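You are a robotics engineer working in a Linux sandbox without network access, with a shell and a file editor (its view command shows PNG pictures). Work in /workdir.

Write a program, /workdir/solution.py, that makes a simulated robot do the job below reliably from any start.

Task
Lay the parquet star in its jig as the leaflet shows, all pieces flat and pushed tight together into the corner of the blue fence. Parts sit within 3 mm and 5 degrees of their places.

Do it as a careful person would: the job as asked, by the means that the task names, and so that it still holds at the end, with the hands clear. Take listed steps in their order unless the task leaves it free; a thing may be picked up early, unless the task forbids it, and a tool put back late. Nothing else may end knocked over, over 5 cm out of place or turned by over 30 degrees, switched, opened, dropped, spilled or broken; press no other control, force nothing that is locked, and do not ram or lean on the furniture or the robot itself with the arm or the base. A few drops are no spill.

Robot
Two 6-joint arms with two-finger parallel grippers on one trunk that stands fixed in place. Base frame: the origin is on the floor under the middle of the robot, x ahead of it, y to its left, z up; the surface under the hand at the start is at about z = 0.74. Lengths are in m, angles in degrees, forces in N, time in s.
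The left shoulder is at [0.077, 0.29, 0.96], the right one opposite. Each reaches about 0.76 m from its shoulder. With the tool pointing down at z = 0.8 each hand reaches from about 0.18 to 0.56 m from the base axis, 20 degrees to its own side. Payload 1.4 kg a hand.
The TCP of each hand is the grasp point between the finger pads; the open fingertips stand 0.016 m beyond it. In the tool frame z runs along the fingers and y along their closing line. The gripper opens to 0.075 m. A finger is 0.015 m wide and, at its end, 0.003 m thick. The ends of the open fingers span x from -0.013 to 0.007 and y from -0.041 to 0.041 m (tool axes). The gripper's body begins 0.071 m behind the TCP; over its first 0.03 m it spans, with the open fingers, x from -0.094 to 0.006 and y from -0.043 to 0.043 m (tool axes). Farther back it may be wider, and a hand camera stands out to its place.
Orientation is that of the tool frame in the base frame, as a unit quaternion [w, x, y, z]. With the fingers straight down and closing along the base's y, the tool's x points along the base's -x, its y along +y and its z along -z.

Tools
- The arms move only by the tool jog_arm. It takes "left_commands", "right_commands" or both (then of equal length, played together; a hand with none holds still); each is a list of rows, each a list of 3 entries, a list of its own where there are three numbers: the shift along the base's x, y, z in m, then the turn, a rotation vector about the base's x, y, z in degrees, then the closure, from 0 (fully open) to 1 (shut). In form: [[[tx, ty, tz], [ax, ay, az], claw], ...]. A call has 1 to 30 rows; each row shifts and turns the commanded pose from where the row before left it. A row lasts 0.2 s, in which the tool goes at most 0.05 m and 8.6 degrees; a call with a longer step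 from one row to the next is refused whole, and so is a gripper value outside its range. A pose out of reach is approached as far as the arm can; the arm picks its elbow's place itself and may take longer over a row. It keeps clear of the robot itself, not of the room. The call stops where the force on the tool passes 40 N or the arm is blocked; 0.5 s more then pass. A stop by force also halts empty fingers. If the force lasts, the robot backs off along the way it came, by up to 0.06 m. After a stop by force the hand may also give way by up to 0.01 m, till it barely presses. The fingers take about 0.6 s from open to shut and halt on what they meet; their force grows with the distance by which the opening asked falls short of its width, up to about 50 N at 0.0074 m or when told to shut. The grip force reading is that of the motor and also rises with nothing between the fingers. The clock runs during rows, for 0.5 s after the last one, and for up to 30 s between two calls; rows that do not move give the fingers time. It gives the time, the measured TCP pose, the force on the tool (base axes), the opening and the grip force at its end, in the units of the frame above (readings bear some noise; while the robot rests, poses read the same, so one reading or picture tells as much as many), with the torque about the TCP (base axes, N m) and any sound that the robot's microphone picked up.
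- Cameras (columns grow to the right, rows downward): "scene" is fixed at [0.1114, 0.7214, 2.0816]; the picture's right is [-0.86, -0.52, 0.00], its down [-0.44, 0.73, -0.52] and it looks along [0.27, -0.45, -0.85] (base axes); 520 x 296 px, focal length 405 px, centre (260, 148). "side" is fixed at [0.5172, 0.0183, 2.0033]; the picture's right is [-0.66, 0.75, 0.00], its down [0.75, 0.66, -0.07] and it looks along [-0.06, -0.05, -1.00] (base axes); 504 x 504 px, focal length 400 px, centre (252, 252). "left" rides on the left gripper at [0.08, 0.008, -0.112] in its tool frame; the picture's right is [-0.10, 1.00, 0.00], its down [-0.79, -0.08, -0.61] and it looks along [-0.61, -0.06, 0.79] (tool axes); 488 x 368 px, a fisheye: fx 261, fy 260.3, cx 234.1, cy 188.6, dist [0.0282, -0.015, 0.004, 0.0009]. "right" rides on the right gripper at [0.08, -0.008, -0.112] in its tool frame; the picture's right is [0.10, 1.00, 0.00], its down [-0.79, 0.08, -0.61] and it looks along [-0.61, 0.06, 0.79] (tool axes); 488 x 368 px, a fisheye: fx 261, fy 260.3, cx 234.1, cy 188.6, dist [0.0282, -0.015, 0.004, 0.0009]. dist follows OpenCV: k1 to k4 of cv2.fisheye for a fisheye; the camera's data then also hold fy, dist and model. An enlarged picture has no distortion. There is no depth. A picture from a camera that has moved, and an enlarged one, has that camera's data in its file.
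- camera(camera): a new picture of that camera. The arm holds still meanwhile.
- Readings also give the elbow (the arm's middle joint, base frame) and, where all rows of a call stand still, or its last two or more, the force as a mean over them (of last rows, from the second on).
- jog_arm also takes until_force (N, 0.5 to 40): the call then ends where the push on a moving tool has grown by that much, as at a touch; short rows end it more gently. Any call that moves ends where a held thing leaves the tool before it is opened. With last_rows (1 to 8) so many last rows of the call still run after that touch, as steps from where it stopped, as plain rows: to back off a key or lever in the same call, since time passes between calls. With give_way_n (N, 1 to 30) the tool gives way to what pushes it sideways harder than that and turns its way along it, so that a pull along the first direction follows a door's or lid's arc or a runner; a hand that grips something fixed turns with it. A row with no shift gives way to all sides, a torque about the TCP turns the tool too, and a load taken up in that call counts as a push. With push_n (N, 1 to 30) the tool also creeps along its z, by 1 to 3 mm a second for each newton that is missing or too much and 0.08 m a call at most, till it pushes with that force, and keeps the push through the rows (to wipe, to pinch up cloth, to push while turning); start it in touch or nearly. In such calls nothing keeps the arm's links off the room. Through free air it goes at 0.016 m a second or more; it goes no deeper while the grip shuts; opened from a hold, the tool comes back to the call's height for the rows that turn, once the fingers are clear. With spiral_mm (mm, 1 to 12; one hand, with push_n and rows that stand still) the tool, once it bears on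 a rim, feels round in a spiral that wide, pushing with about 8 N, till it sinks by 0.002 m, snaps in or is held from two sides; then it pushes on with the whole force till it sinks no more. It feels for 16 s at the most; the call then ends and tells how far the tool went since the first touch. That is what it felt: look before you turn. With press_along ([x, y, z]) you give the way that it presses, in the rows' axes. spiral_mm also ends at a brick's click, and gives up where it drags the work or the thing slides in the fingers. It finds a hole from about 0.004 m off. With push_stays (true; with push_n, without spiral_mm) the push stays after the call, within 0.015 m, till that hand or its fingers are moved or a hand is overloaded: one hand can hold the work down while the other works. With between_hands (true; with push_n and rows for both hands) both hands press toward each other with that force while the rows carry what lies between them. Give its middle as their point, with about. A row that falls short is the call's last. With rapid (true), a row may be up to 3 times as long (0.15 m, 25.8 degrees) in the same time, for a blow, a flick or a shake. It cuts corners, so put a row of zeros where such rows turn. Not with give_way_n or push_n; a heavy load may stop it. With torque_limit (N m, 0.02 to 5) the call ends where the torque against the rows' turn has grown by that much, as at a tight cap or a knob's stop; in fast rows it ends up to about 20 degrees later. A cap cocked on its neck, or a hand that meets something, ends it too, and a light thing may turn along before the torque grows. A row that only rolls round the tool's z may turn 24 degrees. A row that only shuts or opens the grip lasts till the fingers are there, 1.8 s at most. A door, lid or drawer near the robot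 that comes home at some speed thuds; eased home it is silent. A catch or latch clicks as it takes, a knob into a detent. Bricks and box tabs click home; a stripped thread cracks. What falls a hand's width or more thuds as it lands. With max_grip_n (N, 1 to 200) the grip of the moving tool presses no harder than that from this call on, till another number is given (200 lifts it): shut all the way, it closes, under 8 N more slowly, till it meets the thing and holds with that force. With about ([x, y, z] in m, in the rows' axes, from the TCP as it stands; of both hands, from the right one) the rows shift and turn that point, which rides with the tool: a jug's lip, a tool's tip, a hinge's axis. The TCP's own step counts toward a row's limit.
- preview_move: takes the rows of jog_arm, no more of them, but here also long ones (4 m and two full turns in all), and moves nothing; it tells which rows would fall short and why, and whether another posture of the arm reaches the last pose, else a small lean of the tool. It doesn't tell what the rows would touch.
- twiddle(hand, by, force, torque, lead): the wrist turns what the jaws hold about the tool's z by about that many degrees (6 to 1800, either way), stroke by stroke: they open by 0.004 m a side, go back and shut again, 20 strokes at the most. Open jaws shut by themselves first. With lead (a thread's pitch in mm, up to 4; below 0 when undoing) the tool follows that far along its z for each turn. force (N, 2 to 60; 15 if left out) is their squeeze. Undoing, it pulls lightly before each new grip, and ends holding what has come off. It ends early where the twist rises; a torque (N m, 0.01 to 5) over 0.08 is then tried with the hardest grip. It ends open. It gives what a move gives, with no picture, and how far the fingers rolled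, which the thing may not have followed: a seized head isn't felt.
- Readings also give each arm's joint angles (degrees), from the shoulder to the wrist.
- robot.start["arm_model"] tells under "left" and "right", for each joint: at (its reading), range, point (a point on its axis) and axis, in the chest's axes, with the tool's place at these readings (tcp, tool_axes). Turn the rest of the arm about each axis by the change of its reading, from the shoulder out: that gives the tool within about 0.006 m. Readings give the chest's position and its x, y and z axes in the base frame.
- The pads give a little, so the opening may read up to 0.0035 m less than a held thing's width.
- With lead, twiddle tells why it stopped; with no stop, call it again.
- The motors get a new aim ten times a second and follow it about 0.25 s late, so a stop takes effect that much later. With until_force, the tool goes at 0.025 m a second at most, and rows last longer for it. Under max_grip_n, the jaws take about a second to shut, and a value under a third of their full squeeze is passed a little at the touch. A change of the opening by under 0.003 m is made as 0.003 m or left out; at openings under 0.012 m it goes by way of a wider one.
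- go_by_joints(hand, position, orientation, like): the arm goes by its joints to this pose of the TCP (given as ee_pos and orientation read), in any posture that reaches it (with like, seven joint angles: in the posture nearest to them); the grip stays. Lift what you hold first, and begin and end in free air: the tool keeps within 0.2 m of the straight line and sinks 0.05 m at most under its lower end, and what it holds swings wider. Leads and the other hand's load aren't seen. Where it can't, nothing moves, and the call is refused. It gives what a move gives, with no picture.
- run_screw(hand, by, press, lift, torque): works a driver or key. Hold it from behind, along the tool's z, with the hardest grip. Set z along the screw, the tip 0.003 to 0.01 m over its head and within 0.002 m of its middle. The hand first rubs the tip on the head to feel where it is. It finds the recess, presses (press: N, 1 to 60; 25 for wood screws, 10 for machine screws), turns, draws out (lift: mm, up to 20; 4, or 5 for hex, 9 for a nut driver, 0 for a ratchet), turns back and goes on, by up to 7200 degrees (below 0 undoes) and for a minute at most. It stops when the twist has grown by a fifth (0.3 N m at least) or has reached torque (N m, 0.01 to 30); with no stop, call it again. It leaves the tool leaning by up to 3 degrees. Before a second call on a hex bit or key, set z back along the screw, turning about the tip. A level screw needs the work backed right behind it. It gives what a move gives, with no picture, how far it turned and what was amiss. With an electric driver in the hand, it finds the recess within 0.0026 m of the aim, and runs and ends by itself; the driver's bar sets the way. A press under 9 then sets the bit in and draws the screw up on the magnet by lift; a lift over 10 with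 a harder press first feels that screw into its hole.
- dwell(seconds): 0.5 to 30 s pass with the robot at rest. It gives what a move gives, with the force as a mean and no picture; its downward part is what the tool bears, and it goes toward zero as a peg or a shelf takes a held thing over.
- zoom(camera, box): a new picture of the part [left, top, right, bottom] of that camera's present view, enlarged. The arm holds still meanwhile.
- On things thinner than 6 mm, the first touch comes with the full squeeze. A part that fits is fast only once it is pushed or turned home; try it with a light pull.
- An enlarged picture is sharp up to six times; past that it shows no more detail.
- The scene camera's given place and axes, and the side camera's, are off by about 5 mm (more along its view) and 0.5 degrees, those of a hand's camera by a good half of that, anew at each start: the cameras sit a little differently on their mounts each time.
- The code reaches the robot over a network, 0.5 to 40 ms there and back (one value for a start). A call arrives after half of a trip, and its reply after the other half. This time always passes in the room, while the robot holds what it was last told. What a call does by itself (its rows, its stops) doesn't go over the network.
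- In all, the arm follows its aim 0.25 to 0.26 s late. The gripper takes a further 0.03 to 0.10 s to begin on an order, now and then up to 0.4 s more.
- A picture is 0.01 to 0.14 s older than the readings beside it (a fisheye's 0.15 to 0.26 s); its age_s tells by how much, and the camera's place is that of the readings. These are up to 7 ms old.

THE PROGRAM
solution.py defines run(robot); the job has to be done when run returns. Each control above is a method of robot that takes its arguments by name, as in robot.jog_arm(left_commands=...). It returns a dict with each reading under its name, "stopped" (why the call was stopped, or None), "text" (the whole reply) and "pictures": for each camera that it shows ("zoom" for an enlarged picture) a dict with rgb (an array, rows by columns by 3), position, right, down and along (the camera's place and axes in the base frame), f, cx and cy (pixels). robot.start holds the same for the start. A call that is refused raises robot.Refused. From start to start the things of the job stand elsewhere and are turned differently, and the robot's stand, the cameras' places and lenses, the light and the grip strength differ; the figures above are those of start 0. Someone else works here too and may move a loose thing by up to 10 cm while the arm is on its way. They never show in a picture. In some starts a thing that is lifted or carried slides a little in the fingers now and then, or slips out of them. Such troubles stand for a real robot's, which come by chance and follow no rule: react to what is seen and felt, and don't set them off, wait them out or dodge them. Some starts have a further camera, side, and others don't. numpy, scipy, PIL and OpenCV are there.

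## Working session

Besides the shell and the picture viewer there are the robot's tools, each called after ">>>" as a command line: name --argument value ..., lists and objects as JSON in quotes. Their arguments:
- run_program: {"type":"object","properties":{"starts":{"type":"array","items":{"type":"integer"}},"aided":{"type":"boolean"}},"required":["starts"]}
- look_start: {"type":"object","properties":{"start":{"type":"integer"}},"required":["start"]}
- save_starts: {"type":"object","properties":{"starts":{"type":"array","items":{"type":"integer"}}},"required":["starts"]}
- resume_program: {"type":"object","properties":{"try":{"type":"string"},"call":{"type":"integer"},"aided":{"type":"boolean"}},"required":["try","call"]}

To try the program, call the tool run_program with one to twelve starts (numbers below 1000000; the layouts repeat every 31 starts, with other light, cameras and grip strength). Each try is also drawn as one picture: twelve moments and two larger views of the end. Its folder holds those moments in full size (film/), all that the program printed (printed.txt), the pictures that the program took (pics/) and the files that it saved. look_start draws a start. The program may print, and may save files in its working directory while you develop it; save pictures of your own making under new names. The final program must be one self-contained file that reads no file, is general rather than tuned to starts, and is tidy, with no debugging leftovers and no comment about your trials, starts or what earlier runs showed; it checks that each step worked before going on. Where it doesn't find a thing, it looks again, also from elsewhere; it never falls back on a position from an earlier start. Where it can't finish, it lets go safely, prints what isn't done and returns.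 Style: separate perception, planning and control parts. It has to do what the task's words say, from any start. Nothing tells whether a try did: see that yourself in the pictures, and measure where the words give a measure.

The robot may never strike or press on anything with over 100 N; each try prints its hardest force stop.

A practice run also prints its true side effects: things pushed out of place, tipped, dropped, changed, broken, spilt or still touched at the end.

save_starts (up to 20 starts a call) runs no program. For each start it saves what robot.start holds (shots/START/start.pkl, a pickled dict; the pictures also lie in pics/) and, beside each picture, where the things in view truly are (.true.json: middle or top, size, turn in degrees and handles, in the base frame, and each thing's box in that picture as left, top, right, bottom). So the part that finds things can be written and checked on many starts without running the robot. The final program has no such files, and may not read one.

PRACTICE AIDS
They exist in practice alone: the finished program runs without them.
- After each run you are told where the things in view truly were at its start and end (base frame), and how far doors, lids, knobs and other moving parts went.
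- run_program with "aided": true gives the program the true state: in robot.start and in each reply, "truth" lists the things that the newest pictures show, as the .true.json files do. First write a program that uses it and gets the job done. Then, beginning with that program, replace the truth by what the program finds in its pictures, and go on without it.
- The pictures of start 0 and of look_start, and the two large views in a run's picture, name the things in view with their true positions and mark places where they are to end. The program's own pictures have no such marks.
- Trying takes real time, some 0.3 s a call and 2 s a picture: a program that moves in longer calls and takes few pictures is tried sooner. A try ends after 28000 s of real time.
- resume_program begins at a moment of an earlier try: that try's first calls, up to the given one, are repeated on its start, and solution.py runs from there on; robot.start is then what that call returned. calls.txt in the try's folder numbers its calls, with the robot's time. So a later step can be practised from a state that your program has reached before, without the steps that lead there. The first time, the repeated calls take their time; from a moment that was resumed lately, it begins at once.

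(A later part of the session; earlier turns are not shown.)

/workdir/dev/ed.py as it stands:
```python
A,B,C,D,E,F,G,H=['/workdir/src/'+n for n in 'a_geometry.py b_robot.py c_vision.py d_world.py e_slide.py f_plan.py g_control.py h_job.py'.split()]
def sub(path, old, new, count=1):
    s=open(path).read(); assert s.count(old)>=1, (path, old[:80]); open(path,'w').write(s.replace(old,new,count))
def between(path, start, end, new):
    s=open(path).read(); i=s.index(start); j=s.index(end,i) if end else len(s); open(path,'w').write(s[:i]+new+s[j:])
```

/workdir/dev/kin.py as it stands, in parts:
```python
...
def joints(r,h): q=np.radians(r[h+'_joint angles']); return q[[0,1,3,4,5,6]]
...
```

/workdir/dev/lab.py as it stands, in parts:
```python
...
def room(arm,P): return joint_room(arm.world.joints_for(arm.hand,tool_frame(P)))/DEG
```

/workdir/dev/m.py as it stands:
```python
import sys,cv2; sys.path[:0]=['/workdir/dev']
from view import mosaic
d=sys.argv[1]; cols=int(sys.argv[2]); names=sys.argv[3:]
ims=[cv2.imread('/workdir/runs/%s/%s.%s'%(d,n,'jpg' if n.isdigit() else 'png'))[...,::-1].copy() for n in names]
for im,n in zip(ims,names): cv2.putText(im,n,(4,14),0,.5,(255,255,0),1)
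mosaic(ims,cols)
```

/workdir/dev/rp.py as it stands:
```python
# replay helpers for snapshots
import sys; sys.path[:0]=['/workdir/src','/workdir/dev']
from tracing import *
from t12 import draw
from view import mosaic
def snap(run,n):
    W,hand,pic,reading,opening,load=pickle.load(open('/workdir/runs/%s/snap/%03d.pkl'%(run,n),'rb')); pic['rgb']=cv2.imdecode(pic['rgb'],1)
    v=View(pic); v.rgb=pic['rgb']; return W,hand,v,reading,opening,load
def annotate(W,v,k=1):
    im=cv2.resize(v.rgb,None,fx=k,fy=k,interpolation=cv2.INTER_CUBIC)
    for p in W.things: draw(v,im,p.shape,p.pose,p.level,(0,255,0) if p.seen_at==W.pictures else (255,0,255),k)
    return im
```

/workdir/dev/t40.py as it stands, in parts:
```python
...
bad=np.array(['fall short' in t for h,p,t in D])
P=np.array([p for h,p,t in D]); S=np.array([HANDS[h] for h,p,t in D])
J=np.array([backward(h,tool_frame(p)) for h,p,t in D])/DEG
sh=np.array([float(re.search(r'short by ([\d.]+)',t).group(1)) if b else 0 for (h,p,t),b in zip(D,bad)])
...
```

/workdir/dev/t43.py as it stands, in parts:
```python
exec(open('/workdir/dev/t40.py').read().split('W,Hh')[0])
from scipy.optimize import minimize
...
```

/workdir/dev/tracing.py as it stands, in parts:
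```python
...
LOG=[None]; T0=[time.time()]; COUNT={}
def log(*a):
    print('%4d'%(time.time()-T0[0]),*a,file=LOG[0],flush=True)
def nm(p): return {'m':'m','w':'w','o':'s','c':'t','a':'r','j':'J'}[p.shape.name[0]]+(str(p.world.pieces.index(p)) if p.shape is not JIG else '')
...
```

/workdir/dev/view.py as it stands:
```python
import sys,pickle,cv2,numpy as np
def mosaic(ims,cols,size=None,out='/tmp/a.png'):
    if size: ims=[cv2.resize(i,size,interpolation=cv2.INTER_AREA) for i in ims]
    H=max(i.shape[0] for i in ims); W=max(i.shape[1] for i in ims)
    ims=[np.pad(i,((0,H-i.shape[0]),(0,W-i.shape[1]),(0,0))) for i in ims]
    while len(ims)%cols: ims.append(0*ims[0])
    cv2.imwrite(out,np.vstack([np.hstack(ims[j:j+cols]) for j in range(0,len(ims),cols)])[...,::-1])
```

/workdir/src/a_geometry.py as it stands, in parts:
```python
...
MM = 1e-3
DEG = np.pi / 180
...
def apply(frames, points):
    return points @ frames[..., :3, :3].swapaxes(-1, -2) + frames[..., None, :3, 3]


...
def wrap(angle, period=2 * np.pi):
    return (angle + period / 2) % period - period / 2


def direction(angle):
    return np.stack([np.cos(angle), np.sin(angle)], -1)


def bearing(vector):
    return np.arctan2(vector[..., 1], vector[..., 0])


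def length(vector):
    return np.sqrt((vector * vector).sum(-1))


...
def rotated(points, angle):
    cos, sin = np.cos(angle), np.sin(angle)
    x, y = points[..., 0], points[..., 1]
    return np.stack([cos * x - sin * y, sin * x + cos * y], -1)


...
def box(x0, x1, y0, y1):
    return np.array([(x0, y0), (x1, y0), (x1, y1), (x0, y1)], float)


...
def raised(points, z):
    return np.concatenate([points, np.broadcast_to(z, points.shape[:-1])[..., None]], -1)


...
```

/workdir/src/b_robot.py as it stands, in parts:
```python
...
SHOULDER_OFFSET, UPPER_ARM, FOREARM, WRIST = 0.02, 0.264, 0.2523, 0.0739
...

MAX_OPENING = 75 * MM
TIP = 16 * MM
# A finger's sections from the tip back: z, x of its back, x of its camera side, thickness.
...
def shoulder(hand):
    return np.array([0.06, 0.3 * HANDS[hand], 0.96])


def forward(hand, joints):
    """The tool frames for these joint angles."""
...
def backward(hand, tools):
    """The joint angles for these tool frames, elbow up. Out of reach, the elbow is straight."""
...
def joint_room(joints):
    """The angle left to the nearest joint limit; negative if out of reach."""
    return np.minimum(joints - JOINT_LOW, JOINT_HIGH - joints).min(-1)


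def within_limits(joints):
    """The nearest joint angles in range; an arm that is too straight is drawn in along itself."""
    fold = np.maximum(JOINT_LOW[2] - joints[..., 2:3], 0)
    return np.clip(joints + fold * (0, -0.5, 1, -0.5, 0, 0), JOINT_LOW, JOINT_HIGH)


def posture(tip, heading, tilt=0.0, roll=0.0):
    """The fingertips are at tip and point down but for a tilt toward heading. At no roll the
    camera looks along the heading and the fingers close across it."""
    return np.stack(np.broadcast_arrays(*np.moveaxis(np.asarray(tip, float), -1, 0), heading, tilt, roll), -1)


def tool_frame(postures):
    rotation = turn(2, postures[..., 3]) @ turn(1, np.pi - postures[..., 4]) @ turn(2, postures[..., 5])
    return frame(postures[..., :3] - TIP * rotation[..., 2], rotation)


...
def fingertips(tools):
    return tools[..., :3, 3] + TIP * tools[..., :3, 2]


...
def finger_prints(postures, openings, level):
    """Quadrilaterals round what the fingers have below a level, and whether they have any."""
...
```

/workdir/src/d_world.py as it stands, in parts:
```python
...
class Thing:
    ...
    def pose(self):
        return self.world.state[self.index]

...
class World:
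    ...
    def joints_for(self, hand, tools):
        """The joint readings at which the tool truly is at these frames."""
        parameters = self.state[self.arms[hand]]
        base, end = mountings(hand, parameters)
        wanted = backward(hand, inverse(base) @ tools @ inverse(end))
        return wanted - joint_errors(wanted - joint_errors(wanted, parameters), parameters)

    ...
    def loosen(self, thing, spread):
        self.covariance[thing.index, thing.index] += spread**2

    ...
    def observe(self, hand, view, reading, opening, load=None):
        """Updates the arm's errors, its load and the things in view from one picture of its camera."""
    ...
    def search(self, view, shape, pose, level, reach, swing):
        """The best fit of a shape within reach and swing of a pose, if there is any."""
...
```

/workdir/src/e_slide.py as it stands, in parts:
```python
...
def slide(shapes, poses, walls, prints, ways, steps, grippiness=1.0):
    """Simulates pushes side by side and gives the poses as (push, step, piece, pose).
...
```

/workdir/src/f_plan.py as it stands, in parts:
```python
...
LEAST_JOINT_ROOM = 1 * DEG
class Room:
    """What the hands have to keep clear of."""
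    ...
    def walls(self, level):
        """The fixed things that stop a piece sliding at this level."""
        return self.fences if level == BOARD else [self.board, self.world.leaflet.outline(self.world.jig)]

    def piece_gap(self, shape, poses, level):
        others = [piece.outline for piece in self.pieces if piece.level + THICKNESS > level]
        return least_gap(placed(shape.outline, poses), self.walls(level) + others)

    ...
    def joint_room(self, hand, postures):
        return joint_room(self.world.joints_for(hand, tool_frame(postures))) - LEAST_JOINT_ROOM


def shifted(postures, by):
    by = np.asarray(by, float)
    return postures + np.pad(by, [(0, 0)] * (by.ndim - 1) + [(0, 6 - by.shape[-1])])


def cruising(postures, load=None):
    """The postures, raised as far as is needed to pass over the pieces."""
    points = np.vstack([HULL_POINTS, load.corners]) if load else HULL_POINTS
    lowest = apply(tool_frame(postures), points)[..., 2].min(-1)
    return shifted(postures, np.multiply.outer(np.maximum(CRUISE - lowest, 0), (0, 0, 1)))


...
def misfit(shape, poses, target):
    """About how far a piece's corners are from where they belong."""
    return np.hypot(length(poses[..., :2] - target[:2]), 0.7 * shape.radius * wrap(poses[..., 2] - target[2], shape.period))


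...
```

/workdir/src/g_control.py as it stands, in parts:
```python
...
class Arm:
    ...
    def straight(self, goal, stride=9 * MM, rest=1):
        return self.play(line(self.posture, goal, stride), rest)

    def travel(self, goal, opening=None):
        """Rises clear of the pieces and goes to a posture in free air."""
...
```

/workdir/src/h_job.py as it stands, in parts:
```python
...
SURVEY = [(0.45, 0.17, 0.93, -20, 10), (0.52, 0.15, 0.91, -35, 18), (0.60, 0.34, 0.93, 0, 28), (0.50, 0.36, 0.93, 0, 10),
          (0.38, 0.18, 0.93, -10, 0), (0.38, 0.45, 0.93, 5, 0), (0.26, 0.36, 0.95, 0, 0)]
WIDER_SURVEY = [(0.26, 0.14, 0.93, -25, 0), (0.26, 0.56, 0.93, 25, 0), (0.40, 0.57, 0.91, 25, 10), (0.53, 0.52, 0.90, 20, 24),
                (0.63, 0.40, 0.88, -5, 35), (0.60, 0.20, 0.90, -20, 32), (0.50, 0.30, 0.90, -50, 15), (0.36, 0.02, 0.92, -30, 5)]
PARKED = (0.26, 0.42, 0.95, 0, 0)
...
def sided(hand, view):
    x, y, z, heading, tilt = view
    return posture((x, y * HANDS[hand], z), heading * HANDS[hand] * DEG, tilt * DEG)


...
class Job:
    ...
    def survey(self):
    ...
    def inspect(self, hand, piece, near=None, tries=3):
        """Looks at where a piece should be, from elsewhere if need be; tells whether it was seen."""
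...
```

```bash
cd /workdir; python - <<'E'
import sys; sys.path[:0]=['/workdir/dev']
from ed import *
sub(B,'''MAX_OPENING = 75 * MM
''','''# The robot keeps two balls (x, y, z, radius) that ride on each hand off its trunk, a box.
HAND_BALLS = np.array([(-41, 0, -72, 151), (125, 0, -118, 67)]) * MM
TRUNK_CORNER = np.array([0.1, 0.387, 0.81])
TIGHTEST_FOLD = 152 * DEG

MAX_OPENING = 75 * MM
''')
sub(B,'''def within_limits''','''def arm_room(hand, joints):
    """Like joint_room, but the hand also has to stay off the trunk and its own shoulder."""
    balls = abs(apply(forward(hand, joints), HAND_BALLS[:, :3]))
    off_trunk = (length(np.maximum(balls - TRUNK_CORNER, 0)) - HAND_BALLS[:, 3]).min(-1)
    return np.min([joint_room(joints), off_trunk / FOREARM, TIGHTEST_FOLD + joints[..., 1] - joints[..., 2]], 0)


def within_limits''')
sub(F,"return joint_room(self.world.joints_for(hand, tool_frame(postures))) - LEAST_JOINT_ROOM","return arm_room(hand, self.world.joints_for(hand, tool_frame(postures))) - LEAST_JOINT_ROOM")
E
cat > dev/t45.py <<'E'
exec(open('/workdir/dev/t40.py').read().split('W,Hh')[0])
from h_job import *
r=np.array([arm_room(h,backward(h,tool_frame(p))) for h,p,t in D])/DEG
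an=np.array(['another' in d[2] for d in D])
print('missed',((r>1)&bad&~an).sum(),'of',bad.sum(),'lost',((r<1)&~bad).sum(),'of',(~bad).sum())
np.set_printoptions(suppress=True,linewidth=200,precision=0)
for i in np.flatnonzero((r>1)&bad&~an): print(r[i].round(),P[i,:3]*1e3,P[i,3:5]/DEG,J[i],sh[i])
for v in SURVEY+WIDER_SURVEY+[PARKED]: j=backward('left',tool_frame(sided('left',v))); print(v,(arm_room('left',j)/DEG).round(),j/DEG)
E
python dev/t45.py; grep -B3 -A12 "h68 t35" runs/019_start67/log.txt | cut -c1-170 | head -40
```

```text
missed 4 of 585 lost 223 of 1974
4.0 [ 217. -364.  818.] [-26.   2.] [-23.  -4. 144.  38.  90.   3.] 0.011
2.0 [202.  66. 828.] [-42.  20.] [ 60.   0. 137.  24.  96.  17.] 0.007
1.0 [183. -80. 847.] [121.  24.] [ 53.  -4. 136.  38.  68. -66.] 0.053
7.0 [ 188. -377.  856.] [-48. -13.] [-37.   3. 132.  59.  87.  11.] 0.009
(0.45, 0.17, 0.93, -20, 10) 16.0 [18. 31. 71. 67. 90. -1.]
(0.52, 0.15, 0.91, -35, 18) 22.0 [ 18.  42.  59.  61.  85. -17.]
(0.6, 0.34, 0.93, 0, 28) 20.0 [-5. 46. 50. 56. 88. -4.]
(0.5, 0.36, 0.93, 0, 10) 10.0 [-8. 41. 56. 73. 89. -7.]
(0.38, 0.18, 0.93, -10, 0) 10.0 [19. 25. 81. 73. 90.  9.]
(0.38, 0.45, 0.93, 5, 0) 8.0 [-23.  28.  78.  75.  90. -18.]
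(0.26, 0.36, 0.95, 0, 0) 11.0 [-14.  -4. 112.  72.  90. -14.]
(0.26, 0.14, 0.93, -25, 0) 15.0 [ 37.   6. 106.  68.  90.  12.]
(0.26, 0.56, 0.93, 25, 0) 11.0 [-49.  21.  87.  72.  90. -24.]
(0.4, 0.57, 0.91, 25, 10) 16.0 [-38.  38.  66.  67.  88. -13.]
(0.53, 0.52, 0.9, 20, 24) 30.0 [-25.  44.  60.  53.  88.  -5.]
(0.63, 0.4, 0.88, -5, 35) 28.0 [-12.  49.  58.  39.  80. -14.]
(0.6, 0.2, 0.9, -20, 32) 33.0 [ 9. 43. 63. 42. 84. -9.]
(0.5, 0.3, 0.9, -50, 15) 20.0 [ -0.  35.  72.  63.  78. -49.]
(0.36, 0.02, 0.92, -30, 5) 10.0 [42. 37. 65. 73. 91. 12.]
(0.26, 0.42, 0.95, 0, 0) 11.0 [-26.   0. 108.  72.  90. -26.]
  80     picked False 37.0
  84       pic 18 r tip [ 2.35 -0.66 -1.21] seen 6 0.83  
  84    carried False off [ 196.03 -265.84] 168.3
  84 CARRY right r14 (608,-360,-112) (609,-357,748 h68 t35 r0) open 39 -> (-193,-155,-61) STAGE cost 13.2
  88     lower True [2.46 0.2  1.9 ] F [-8.3  1.4  0.6]
  89     picked False 39.3
  93       pic 19 r tip [-0.99  2.16  0.84] seen 6 0.81 J0.83 r14 moved 7
  93    carried False off [ 121.95 -261.13] -49.6
  93 CARRY right r14 (609,-353,-111) (610,-351,748 h69 t35 r0) open 41 -> (-204,-145,115) STAGE cost 13.3
  96     lower True [-0.95 -1.19  1.15] F [ 0.6 -0.8  1.1]
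  98     picked False 40.3
 101       pic 20 r tip [ 0.26 -0.41  0.15] seen 6 0.77 J0.80 r14 moved 5
 101    carried False off [ 128.74 -271.61] 135.5
 102 CARRY right r14 (604,-353,-110) (606,-348,746 h-110 t-15 r0) open 36 -> (-241,-151,95) STAGE cost 12.9
 105     lower True [-0.57  0.95  1.99] F [-5.3  0.9  1.4]
 106     picked False 35.5
```

```bash
cd /workdir; grep -A14 "===== A" runs/019_start67/log.txt | cut -c1-170; python dev/m.py 019_start67 3 15 16 17 18 19 20
```

```text
  53 ===== A
  53 fetch ['r5', 'r6', 'r14', 'r15']
  57       pic 15 r tip [-1.03 -2.97  2.3 ] seen 4 0.84 J0.84 
  58 PUSH right r14 (650,-364,-91) (683,-432,749 h-0 t38 r0) open 0 by [-78.  -1.] gain 25.1 expect (615,-365,-122)
  60     lower True [-0.71 -0.05  3.24] F [ 0.2 -0.2  2. ]
  64     stroke lag [2.71 0.13 0.93] F [ 5.8 -0.8 -1. ]
  68       pic 16 r tip [ 0.78  0.44 -0.62] seen 6 0.84 J0.81 r14 moved 18 t16 moved 9
  68    pushed (605,-362,-113) miss [-10.21   2.79] 9.5 | 
  68 CARRY right r14 (605,-362,-113) (607,-357,746 h-113 t-15 r0) open 37 -> (-263,-149,77) STAGE cost 12.5
  72     lower False [ 0.23  2.63 10.17] F [-4.  -1.3  8.6]
  72     picked False 37.0
  76       pic 17 r tip [-0.34 -0.39 -0.14] seen 5 0.86  
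  76    carried False off [ 190.59 -274.34] 171.2
  76 CARRY right r14 (606,-362,-112) (608,-357,746 h-112 t-15 r0) open 37 -> (-268,-157,80) STAGE cost 12.6
  80     lower False [-0.65  2.53  9.95] F [-5.2 -0.4  9. ]
```

View /tmp/a.png

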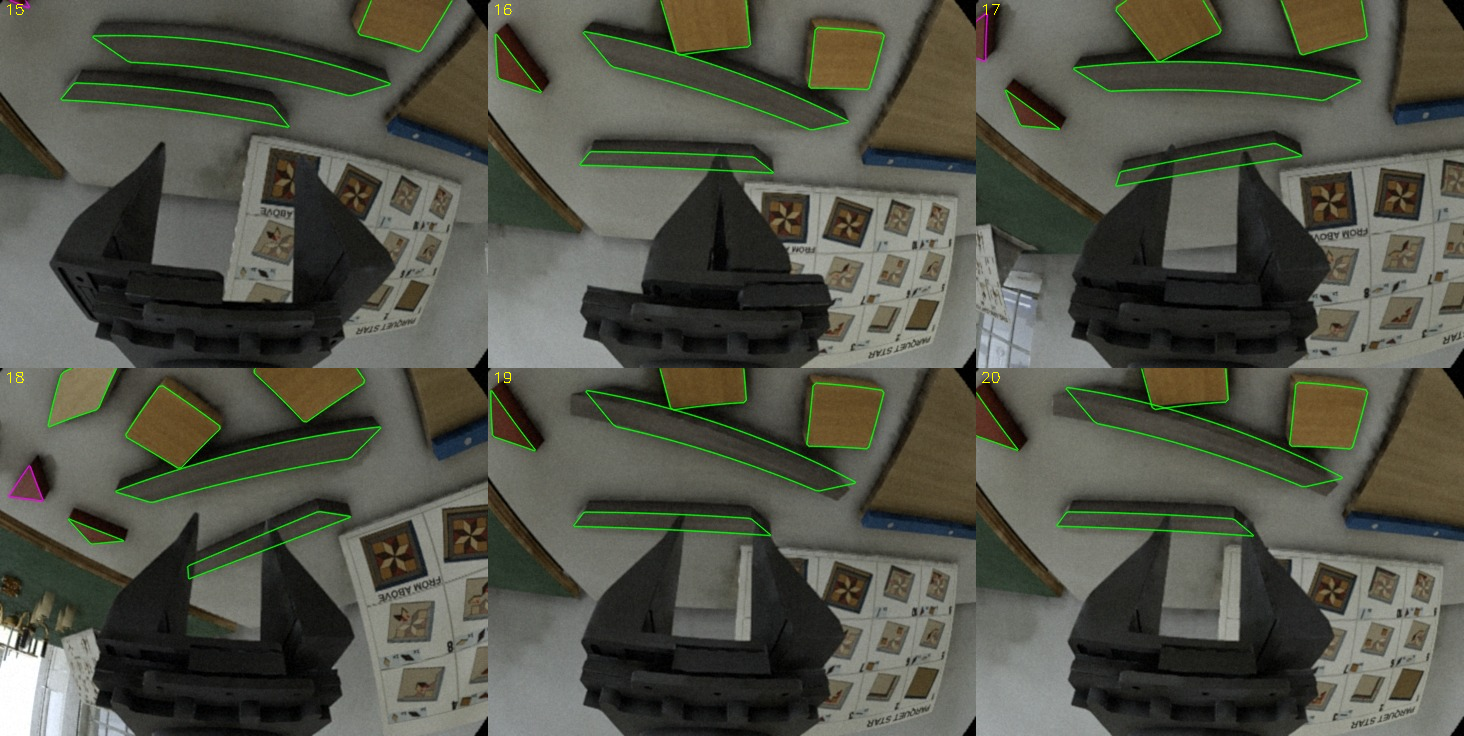

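```bash
cd /workdir; sed -n 186,200p src/f_plan.py; cat dev/mock.py | head -70; cat dev/rig.py | head -5; nproc; free -g | head -2
```

```text
def put_down_choices(room, shape, target):
    """For each (hand, grip, tilt) the best pose from which the piece can slide to target, and its cost."""
    jig = room.world.jig.pose
    offsets = -np.array([(u, v, 0) for u, v in itertools.product(PUT_DOWN_OFFSETS, repeat=2)])
    way = compose(jig, target + np.linspace(1, 0, 10)[:, None, None] * offsets)
    gaps = room.piece_gap(shape, way, BOARD)
    usable = (gaps[0] > 2 * MM) & (gaps.min(0) > min(gaps[-1, 0], 0) - MM) & (outside(way[0, :, :2], room.board) < -16 * MM)
    if not usable.any():
        return None, np.full((len(HANDS), len(GRIPS[shape]), len(TILTS)), np.inf)
    costs = length(offsets) / (14 * MM) + 3 * np.exp(-np.maximum(gaps[0], 0) / (2.5 * MM))
    costs = costs[usable, None, None, None] + grip_costs(room, shape, way[0, usable], BOARD, RELEASE)
    return (target + offsets[usable])[costs.argmin(0)], costs.min(0)


# planning-only test: perfect perception, pushes by the slide simulation with errors
import sys; sys.path[:0]=['/workdir/src','/workdir/dev']
from tracing import *
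LAY=pickle.load(open('/workdir/dev/layouts.pkl','rb'))
def relax(shapes,poses,walls):
    n=len(shapes); O=np.array([s.outline for s in shapes]+list(walls)); X=np.vstack([poses,np.zeros((len(walls),3))])
    M=np.array([SQUARE.area/s.area*np.array([1,1,(.52*s.radius)**-2]) for s in shapes]+[[0,0,0]]*len(walls))
    I,J=np.array([(i,j) for i,j in itertools.combinations(range(len(O)),2) if i<n]).T; Q=placed(O,X); k=gap(Q[I],Q[J])<.003; I,J=I[k],J[k]
    for _ in range(150 if len(I) else 0):
        Q=placed(O,X); a,nn,pt,g=contacts(Q[I],Q[J])
        if a.min()>-3e-5: break
        r,e=np.nonzero(g<0); Ji=-np.c_[nn[r],cross(pt[r,e]-X[I[r],:2],nn[r])]; Jj=np.c_[nn[r],cross(pt[r,e]-X[J[r],:2],nn[r])]
        lam=-.45*g[r,e]/((Ji**2*M[I[r]]).sum(1)+(Jj**2*M[J[r]]).sum(1)); np.add.at(X,I[r],M[I[r]]*Ji*lam[:,None]); np.add.at(X,J[r],M[J[r]]*Jj*lam[:,None])
    return X[:n]
class MArm:
    def __init__(s,world,hand,rng): s.world,s.hand,s.rng=world,hand,rng; s.posture=sided(hand,PARKED); s.load=None
    def travel(s,goal,opening=None):
        P=route(s.world,s.hand,cruising(s.posture,s.load),goal,s.load); r=Room(s.world).joint_room(s.hand,P).min()/DEG
        if r<-4: log('   route short',round(r,1),pp(s.posture),pp(goal))
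        s.posture=goal; return True
    def look(s):
        s.world.pictures+=1; count('look')
        for p in s.world.pieces:
            if p.present: p.seen_at=s.world.pictures
    def pick(s,plan):
        s.travel(cruising(plan.posture)); s.load=Load(plan.piece,inverse(tool_frame(plan.posture))@plan.piece.frame); plan.piece.present=False; return True
    def put_down(s,goal):
        s.pose=compose(s.world.jig.pose,goal); s.travel(cruising(holding(s.load,s.pose,s.world.level_at(s.pose[:2])),s.load)); return True
    def let_go(s,spread): s.world.put(s.load.piece,s.pose+s.rng.normal(0,1,3)*(.0008,.0008,.01),spread); s.load=None
    def push(s,plan):
        s.travel(cruising(plan.posture)); P=list(plan.outcome); lv=P[0].level
        pr,_=finger_prints(plan.posture[None],np.array([plan.opening]),lv+THICKNESS); n=int(round(length(plan.stroke)/SLIDE_STEP))
        if n:
          H=slide([p.shape for p in P],np.array([p.pose for p in P]),Room(s.world).walls(lv),pr+s.rng.normal(0,.001,2),plan.stroke[None]/length(plan.stroke),n,np.exp(s.rng.normal(0,.3)))
          s.real=dict(zip(P,relax([p.shape for p in P],H[0,-1].copy(),Room(s.world).walls(lv))))
        else: s.real={}
        s.posture=shifted(plan.posture,plan.stroke); s.before={p:p.pose for p in P}; return True
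class MJob(Job):
    def __init__(s,i):
        st=pickle.load(open('/workdir/shots/0/start.pkl','rb')); W=s.world=World(st); s.rng=np.random.default_rng(i); s.laid={}; s.setbacks={}
        s.arms={h:MArm(W,h,s.rng) for h in HANDS}; s.arm=s.arms['right']; J,P=LAY[i]; W.put(W.add(JIG),J)
        W.leaflet.evidence=-length((W.leaflet.places-(.105,-.13,0)))
        for n,p in P:
            sh=SH[[k for k in SH if k.split()[0]==n.split()[0]][0]]
            if sum(q.shape is sh for q in W.pieces)<4 and Room(W).piece_gap(sh,np.array(p)[None],TABLE)[0]>-.003: W.put(W.add(sh),np.array(p))
        for sh in PIECE_SHAPES:
            while sum(q.shape is sh for q in W.pieces)<4:
                p=np.r_[s.rng.uniform(.58,.7),s.rng.choice([-1,1])*s.rng.uniform(.25,.5),np.pi/2+s.rng.normal(0,.15)]
                if Room(W).piece_gap(sh,p[None],TABLE)[0]>.012 and W.level_at(p[:2])==TABLE: W.put(W.add(sh),p)
    def survey(s): s.world.note_area()
    def inspect(s,hand,piece,near=None,tries=3):
        for p,pose in getattr(s.arm,'real',{}).items(): s.world.state[p.index]=pose
        s.arm.real={}
        return Job.inspect(s,hand,piece,near,tries)
def picture(job,k=700):
    im=np.full((int(.8*k),int(1.5*k),3),200,np.uint8); f=lambda P:np.int32(np.c_[(.75-P[:,1])*k,(.92-P[:,0])*k]*16)
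    R=Room(job.world)
    for P,c in [(R.board,(190,160,100)),(R.fences[0],(30,60,160)),(R.fences[1],(30,60,160)),(job.world.leaflet.outline(job.world.jig),(255,255,255))]: cv2.fillPoly(im,[f(P)],c,cv2.LINE_AA,4)
    for p in R.pieces:
        cv2.fillPoly(im,[f(p.outline)],{'m':(240,220,170),'w':(80,50,40),'o':(210,140,60),'c':(170,60,40),'a':(120,110,110)}[p.shape.name[0]],cv2.LINE_AA,4)
        cv2.putText(im,nm(p),tuple(f(p.pose[None])[0]//16-(8,-3)),0,.35,(0,0,255),1)
    return im
if __name__=='__main__':
    os.makedirs('/tmp/mock',exist_ok=True)
    for i in map(int,sys.argv[1:]):
        job,res=main(i,MJob,logfile='/tmp/mock/%d.txt'%i); print(i,res,flush=True); cv2.imwrite('/tmp/mock/%d.png'%i,picture(job)[...,::-1])
import numpy as np,pickle,time
from kin import *
from util import project
class Rig:
    def __init__(s,robot):
2
               total        used        free      shared  buff/cache   available
Mem:               3           0           3           0           0           3
```

```bash
cd /workdir; cat > solution.py <<'E'
import sys; sys.path[:0]=['/workdir/dev','/workdir/src']
import real
from real import *
def run(robot):
    os.makedirs('snap',exist_ok=True); LOG[0]=open('log.txt','w'); job=Job(robot); job.survey(); W=job.world; rng=np.random.default_rng(1)
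    P=[p for p in W.pieces if p.present and p.pose[1]<0]
    for k in range(14):
        p=P[k%len(P)]; hand='right'
        if not job.inspect(hand,p): continue
        arm=job.arm; room=Room(W,but=p); off=p.pose[:2]-shoulder(hand)[:2]
        ways=np.arange(0,360,15)*DEG; g=np.min([room.piece_gap(p.shape,p.pose+np.c_[d*direction(ways),0*ways],TABLE) for d in (.015,.03)],0); way=direction(ways[np.argmax(g+rng.uniform(0,.004,len(g)))])
        tilt=np.clip((length(off)-.42)*3.6,0,.9); depth=(4,7,10)[k%3]*MM; opening=(0,0.015)[k//3%2]
        at=posture(raised(p.pose[:2],TABLE+THICKNESS+6*MM*np.sin(tilt)-depth),bearing(off),tilt)
        before=p.pose.copy(); arm.travel(cruising(at),opening); arm.straight(at); z=arm.lag*1e3; F=np.array(arm.reply[hand+'_contact_force'])
        arm.straight(shifted(at,.03*way),6*MM); W.loosen(p,2*UNSURE); job.inspect(hand,p)
        print(nm(p),'tilt %.0f depth %.0f open %.0f'%(tilt/DEG,depth*1e3,opening*1e3),'way %.0f'%(wrap(bearing(way)-bearing(off))/DEG),'lag',z,'F',F,'moved',rotated(p.pose[:2]-before[:2],-bearing(way))*1e3,'%.0f'%(wrap(p.pose[2]-before[2],p.shape.period)/DEG))
E
```

```text
(no output)
```

>>> run_program --starts '[3]'

```text
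start 3: the program ran to its end; ended at 244 s after 127 calls; force stops 0; side effects: none; picture: runs/022_start3/film.png
truly, at the start (base frame, m): maple diamond middle [0.354, 0.179, 0.749], turned -61.0 degrees; walnut diamond middle [0.332, -0.187, 0.749], turned -89.0 degrees; maple diamond middle [0.44, 0.185, 0.749], turned -92.0 degrees; walnut diamond middle [0.418, -0.242, 0.749], turned -65.0 degrees; maple diamond middle [0.388, -0.366, 0.749], turned -105.0 degrees; walnut diamond middle [0.334, 0.041, 0.749], turned 64.0 degrees; maple diamond middle [0.371, -0.475, 0.749], turned -7.0 degrees; walnut diamond middle [0.372, 0.328, 0.749], turned -171.0 degrees; oak square middle [0.515, 0.165, 0.749], turned -82.0 degrees; cherry triangle middle [0.368, 0.476, 0.749], turned 9.0 degrees; ash border strip middle [0.625, 0.276, 0.749], turned -89.0 degrees; oak square middle [0.511, -0.26, 0.749], turned -35.0 degrees; cherry triangle middle [0.484, -0.591, 0.749], turned -79.0 degrees; ash border strip middle [0.591, -0.363, 0.749], turned -92.0 degrees; oak square middle [0.516, 0.284, 0.749], turned -127.0 degrees; cherry triangle middle [0.468, 0.447, 0.749], turned -103.0 degrees
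truly, at the end (base frame, m): maple diamond middle [0.354, 0.179, 0.749], turned -61.0 degrees; walnut diamond middle [0.321, -0.188, 0.749], turned -90.0 degrees; maple diamond middle [0.44, 0.185, 0.749], turned -92.0 degrees; walnut diamond middle [0.414, -0.255, 0.749], turned -65.0 degrees; maple diamond middle [0.377, -0.365, 0.749], turned -104.0 degrees; walnut diamond middle [0.334, 0.041, 0.749], turned 64.0 degrees; maple diamond middle [0.371, -0.482, 0.749], turned -8.0 degrees; walnut diamond middle [0.372, 0.328, 0.749], turned -171.0 degrees; oak square middle [0.515, 0.165, 0.749], turned -82.0 degrees; cherry triangle middle [0.368, 0.476, 0.749], turned 9.0 degrees; ash border strip middle [0.625, 0.276, 0.749], turned -89.0 degrees; oak square middle [0.517, -0.275, 0.749], turned -34.0 degrees; cherry triangle middle [0.482, -0.592, 0.749], turned -79.0 degrees; ash border strip middle [0.601, -0.376, 0.749], turned -92.0 degrees; oak square middle [0.516, 0.284, 0.749], turned -127.0 degrees; cherry triangle middle [0.468, 0.447, 0.749], turned -103.0 degrees
w10 tilt 0 depth 4 open 0 way -113 lag [-1.46  0.68  4.92] F [-0.2 -0.6 14.1] moved [13.35 -1.7 ] -0
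s11 tilt 9 depth 7 open 0 way 176 lag [-0.04  0.04  6.37] F [-5.2  0.6  9.6] moved [10.26  0.35] 0
s12 tilt 5 depth 10 open 0 way -124 lag [-0.34 -0.92  8.54] F [-4.3 -1.2 14.5] moved [ 6.91 -0.24] -0
r13 tilt 39 depth 4 open 15 way -81 lag [2.08 0.18 4.57] F [-2.7  0.   4.6] moved [ 1.44 -0.15] -0
r14 tilt 22 depth 7 open 15 way -67 lag [-1.89 -1.04  6.99] F [-7.8  0.3 10.3] moved [15.58  5.17] -0
t15 tilt 17 depth 10 open 15 way -143 lag [ 0.02 -0.08  8.69] F [ 2.5 -0.5 14.2] moved [1.43 1.97] -0
t16 tilt 8 depth 4 open 0 way -35 lag [-1.05 -0.61  4.17] F [-0.3 -1.4  5.9] moved [ 4.1  -0.48] -0
m17 tilt 0 depth 7 open 0 way -59 lag [-1.2  -1.3   6.46] F [ 0.4  0.  14.1] moved [ 5.84 -1.11] -1
m18 tilt 0 depth 10 open 0 way -167 lag [-1.28  0.41  8.66] F [ 3.1 -1.1 21.5] moved [10.85 -0.67] 0
w19 tilt 0 depth 4 open 15 way 158 lag [-2.24 -0.27  4.29] F [-0.8  0.4 13.9] moved [10.67  1.27] -1
w10 tilt 0 depth 7 open 15 way -81 lag [-0.75 -2.35  6.36] F [ 4.2  0.2 20.1] moved [ 1.38 -0.42] -0
s11 tilt 7 depth 10 open 15 way -169 lag [-2.    0.68  8.56] F [ 2.6 -1.  16.6] moved [ 5.75 -0.34] -1
s12 tilt 4 depth 4 open 0 way -48 lag [-0.25  1.02  3.86] F [ 4.1 -0.1  8.5] moved [13.26 -0.36] -0
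r13 tilt 39 depth 7 open 0 way -51 lag [ 3.22 -0.24  6.6 ] F [-1.6  0.1  4.5] moved [12.68  4.17] 0
```

```bash
cd /workdir; python - <<'E'
s=open('solution.py').read()
s=s.replace("depth=(4,7,10)[k%3]*MM; opening=(0,0.015)[k//3%2]","depth=(1,2.5,4)[k%3]*MM; opening=(0,0.015)[k//3%2]")
s=s.replace("arm.straight(shifted(at,.03*way),6*MM);","t0=fingertips(arm.tool); arm.straight(shifted(at,.035*way),6*MM); t1=fingertips(arm.tool); F1=np.array(arm.reply[hand+'_contact_force']);")
s=s.replace("'lag',z,'F',F,","'z %.1f Fz %.0f->%.0f'%(z[2],F[2],F1[2]),'tip',rotated((t1-t0)[:2],-bearing(way))*1e3,")
open('solution.py','w').write(s)
E
```

```text
(no output)
```

>>> run_program --starts '[3]'

```text
start 3: the program ran to its end; ended at 244 s after 127 calls; force stops 0; side effects: none; picture: runs/023_start3/film.png
truly, at the start (base frame, m): maple diamond middle [0.354, 0.179, 0.749], turned -61.0 degrees; walnut diamond middle [0.332, -0.187, 0.749], turned -89.0 degrees; maple diamond middle [0.44, 0.185, 0.749], turned -92.0 degrees; walnut diamond middle [0.418, -0.242, 0.749], turned -65.0 degrees; maple diamond middle [0.388, -0.366, 0.749], turned -105.0 degrees; walnut diamond middle [0.334, 0.041, 0.749], turned 64.0 degrees; maple diamond middle [0.371, -0.475, 0.749], turned -7.0 degrees; walnut diamond middle [0.372, 0.328, 0.749], turned -171.0 degrees; oak square middle [0.515, 0.165, 0.749], turned -82.0 degrees; cherry triangle middle [0.368, 0.476, 0.749], turned 9.0 degrees; ash border strip middle [0.625, 0.276, 0.749], turned -89.0 degrees; oak square middle [0.511, -0.26, 0.749], turned -35.0 degrees; cherry triangle middle [0.484, -0.591, 0.749], turned -79.0 degrees; ash border strip middle [0.591, -0.363, 0.749], turned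 -92.0 degrees; oak square middle [0.516, 0.284, 0.749], turned -127.0 degrees; cherry triangle middle [0.468, 0.447, 0.749], turned -103.0 degrees
truly, at the end (base frame, m): maple diamond middle [0.354, 0.179, 0.749], turned -61.0 degrees; walnut diamond middle [0.334, -0.162, 0.749], turned -82.0 degrees; maple diamond middle [0.44, 0.185, 0.749], turned -92.0 degrees; walnut diamond middle [0.416, -0.286, 0.749], turned -65.0 degrees; maple diamond middle [0.373, -0.366, 0.749], turned -105.0 degrees; walnut diamond middle [0.334, 0.041, 0.749], turned 64.0 degrees; maple diamond middle [0.374, -0.489, 0.749], turned -6.0 degrees; walnut diamond middle [0.372, 0.328, 0.749], turned -171.0 degrees; oak square middle [0.515, 0.165, 0.749], turned -82.0 degrees; cherry triangle middle [0.368, 0.476, 0.749], turned 9.0 degrees; ash border strip middle [0.625, 0.276, 0.749], turned -89.0 degrees; oak square middle [0.514, -0.262, 0.749], turned -36.0 degrees; cherry triangle middle [0.482, -0.591, 0.749], turned -79.0 degrees; ash border strip middle [0.593, -0.366, 0.749], turned -92.0 degrees; oak square middle [0.516, 0.284, 0.749], turned -127.0 degrees; cherry triangle middle [0.468, 0.447, 0.749], turned -103.0 degrees
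w10 tilt 0 depth 1 open 0 way -113 z 2.1 Fz 5->4 tip [30.48 -0.72] moved [24.08 -2.15] -0
s11 tilt 5 depth 2 open 0 way -124 z 2.9 Fz 5->4 tip [27.55  0.26] moved [19.7   0.59] -0
s12 tilt 9 depth 4 open 0 way -154 z 4.0 Fz 6->6 tip [21.73  2.56] moved [16.17  0.34] -0
r13 tilt 39 depth 1 open 15 way -81 z 2.3 Fz 1->1 tip [34.36  1.72] moved [ 0.74 -0.11] 0
r14 tilt 22 depth 2 open 15 way -82 z 3.2 Fz 4->2 tip [32.46  4.77] moved [3.68 0.62] 0
t15 tilt 17 depth 4 open 15 way -143 z 4.7 Fz 6->1 tip [31.71  0.9 ] moved [1.76 1.01] -0
t16 tilt 8 depth 1 open 0 way -35 z 2.3 Fz 2->2 tip [34.6   0.49] moved [ 8.54 -0.5 ] 0
m17 tilt 0 depth 2 open 0 way -167 z 3.3 Fz 5->12 tip [20.65  2.09] moved [15.55  0.46] 0
m18 tilt 0 depth 4 open 0 way -43 z 5.1 Fz 8->5 tip [22.44 -3.31] moved [13.04 -1.9 ] 1
w19 tilt 0 depth 1 open 15 way 158 z 2.5 Fz 4->-2 tip [34.4   1.68] moved [ -2.65 -23.7 ] 7
w10 tilt 0 depth 2 open 15 way -79 z 3.1 Fz 8->3 tip [28.13 -1.59] moved [22.09 -1.95] -0
s11 tilt 2 depth 4 open 15 way 44 z 4.5 Fz 6->3 tip [29.61  2.49] moved [19.59  0.85] -1
s12 tilt 5 depth 1 open 0 way -138 z 2.5 Fz 2->4 tip [30.45  1.2 ] moved [20.92 -0.36] -1
r13 tilt 38 depth 2 open 0 way -50 z 3.5 Fz 2->2 tip [35.8   0.58] moved [1.07 0.36] 0
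```

```bash
cd /workdir; cat > dev/t46.py <<'E'
from rp import *
import re,glob,e_slide,inspect as I
num=lambda s:[float(x) for x in re.findall(r'-?\d+\.?\d*',s)]
if not os.path.exists('/tmp/pushes.pkl'):
  out=[]
  for run in sorted(glob.glob('/workdir/runs/019_*')):
    L=open(run+'/log.txt').read().split('\n'); pic=0
    for i,l in enumerate(L):
        if ' pic ' in l: pic=int(l.split()[2])
        if 'PUSH' in l and i+5<len(L) and 'lower True' in L[i+1] and 'stroke lag' in L[i+2]:
            m=re.search(r'PUSH \w+ \w(\d+) (\(.*?\)) (\(.*?\)) open (\d+) by (\[.*?\])',l); st=np.array(num(m[5]))*MM
            if length(st)<.024: continue
            e=next(x for x in L[i:] if 'pushed' in x); res=np.array(num(e.split('pushed')[1])[:3])*(MM,MM,DEG)
            W,hand,v,reading,opening,load=snap(os.path.basename(run),pic); W.observe(hand,v,reading,opening,load)
            p=W.pieces[int(m[1])]; P=[p]+[q for q in W.pieces if q is not p and q.present and q.level==p.level and gap(q.outline,p.outline)<.09]
            po=np.array(num(m[3]))*(MM,MM,MM,DEG,DEG,DEG); l0=np.array(num(L[i+1].split('True')[1])[:3])*MM; l1=np.array(num(L[i+2].split('lag')[1])[:3])*MM
            out.append(dict(shapes=[q.shape for q in P],poses=np.array([q.pose for q in P]),walls=Room(W).walls(p.level),level=p.level,posture=po,opening=float(m[4])*MM,stroke=st,l0=l0,l1=l1,res=res,run=run[-2:],pic=pic))
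  pickle.dump(out,open('/tmp/pushes.pkl','wb'))
out=pickle.load(open('/tmp/pushes.pkl','rb')); print(len(out))
src=I.getsource(e_slide.slide).replace('0.52','RF[0]'); e_slide.RF=[.52]; exec(src,e_slide.__dict__)
def sim(d,rf,ff,wf):
    e_slide.RF[0]=rf; e_slide.FINGER_FRICTION=ff; e_slide.WOOD_FRICTION=wf
    pr,_=finger_prints(shifted(d['posture'],(d['l0']+d['l1'].clip(-.002,.002))/2)[None],np.array([d['opening']]),d['level']+THICKNESS)
    n=round(length(d['stroke'])/SLIDE_STEP); r=e_slide.slide(d['shapes'],d['poses'],d['walls'],pr,d['stroke'][None]/length(d['stroke']),n)[0,-1,0]
    return misfit(d['shapes'][0],r,d['res'])*1e3
K=np.array([d['shapes'][0].name[0].replace('w','m') for d in out])
for rf,ff,wf in [(.52,.6,.5)]+[(rf,ff,.5) for rf in (.52,.7,.85,1.) for ff in (.3,.6,1.)]:
    e=np.array([sim(d,rf,ff,wf) for d in out]); print(rf,ff,wf,' '.join('%s(%d) %.1f'%(k,(K==k).sum(),np.minimum(e[K==k],15).mean()) for k in 'amoc'),'all %.2f'%np.minimum(e,15).mean(),flush=True)
E
cd dev; time python t46.py
```

```text
119
0.52 0.6 0.5 a(29) 7.1 m(36) 3.6 o(31) 3.1 c(23) 3.7 all 4.35
0.52 0.3 0.5 a(29) 7.1 m(36) 3.9 o(31) 2.9 c(23) 3.0 all 4.23
0.52 0.6 0.5 a(29) 7.1 m(36) 3.6 o(31) 3.1 c(23) 3.7 all 4.35
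0.52 1.0 0.5 a(29) 7.2 m(36) 3.5 o(31) 3.6 c(23) 4.0 all 4.54
0.7 0.3 0.5 a(29) 5.3 m(36) 3.4 o(31) 2.6 c(23) 2.8 all 3.54
0.7 0.6 0.5 a(29) 5.5 m(36) 3.4 o(31) 3.0 c(23) 3.8 all 3.92
0.7 1.0 0.5 a(29) 5.8 m(36) 3.5 o(31) 3.5 c(23) 4.1 all 4.19
0.85 0.3 0.5 a(29) 5.2 m(36) 3.3 o(31) 2.6 c(23) 2.9 all 3.50
0.85 0.6 0.5 a(29) 5.9 m(36) 3.4 o(31) 3.0 c(23) 3.9 all 3.99
0.85 1.0 0.5 a(29) 6.1 m(36) 3.6 o(31) 3.5 c(23) 4.1 all 4.27
1.0 0.3 0.5 a(29) 5.8 m(36) 3.3 o(31) 2.6 c(23) 2.9 all 3.65
1.0 0.6 0.5 a(29) 6.4 m(36) 3.3 o(31) 3.0 c(23) 4.0 all 4.10
1.0 1.0 0.5 a(29) 6.5 m(36) 3.6 o(31) 3.5 c(23) 4.2 all 4.40
real	1m39.449s
user	1m38.102s
sys	0m1.049s
```

```bash
cd /workdir/dev; sed -i 's/^for rf,ff,wf in .*/for rf,ff,wf in [(.78,ff,wf) for ff in (.1,.2,.3,.42) for wf in (.25,.5)]:/' t46.py; python t46.py
```

```text
119
0.78 0.1 0.25 a(29) 6.1 m(36) 4.7 o(31) 3.5 c(23) 6.0 all 4.95
0.78 0.1 0.5 a(29) 6.1 m(36) 4.6 o(31) 3.2 c(23) 3.3 all 4.35
0.78 0.2 0.25 a(29) 5.5 m(36) 3.8 o(31) 2.9 c(23) 5.1 all 4.26
0.78 0.2 0.5 a(29) 5.6 m(36) 3.9 o(31) 2.9 c(23) 2.7 all 3.82
0.78 0.3 0.25 a(29) 4.7 m(36) 3.3 o(31) 3.3 c(23) 4.3 all 3.84
0.78 0.3 0.5 a(29) 4.9 m(36) 3.3 o(31) 2.6 c(23) 2.9 all 3.44
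0.78 0.42 0.25 a(29) 5.5 m(36) 3.7 o(31) 3.5 c(23) 4.5 all 4.23
0.78 0.42 0.5 a(29) 4.8 m(36) 3.6 o(31) 2.4 c(23) 3.5 all 3.59
```

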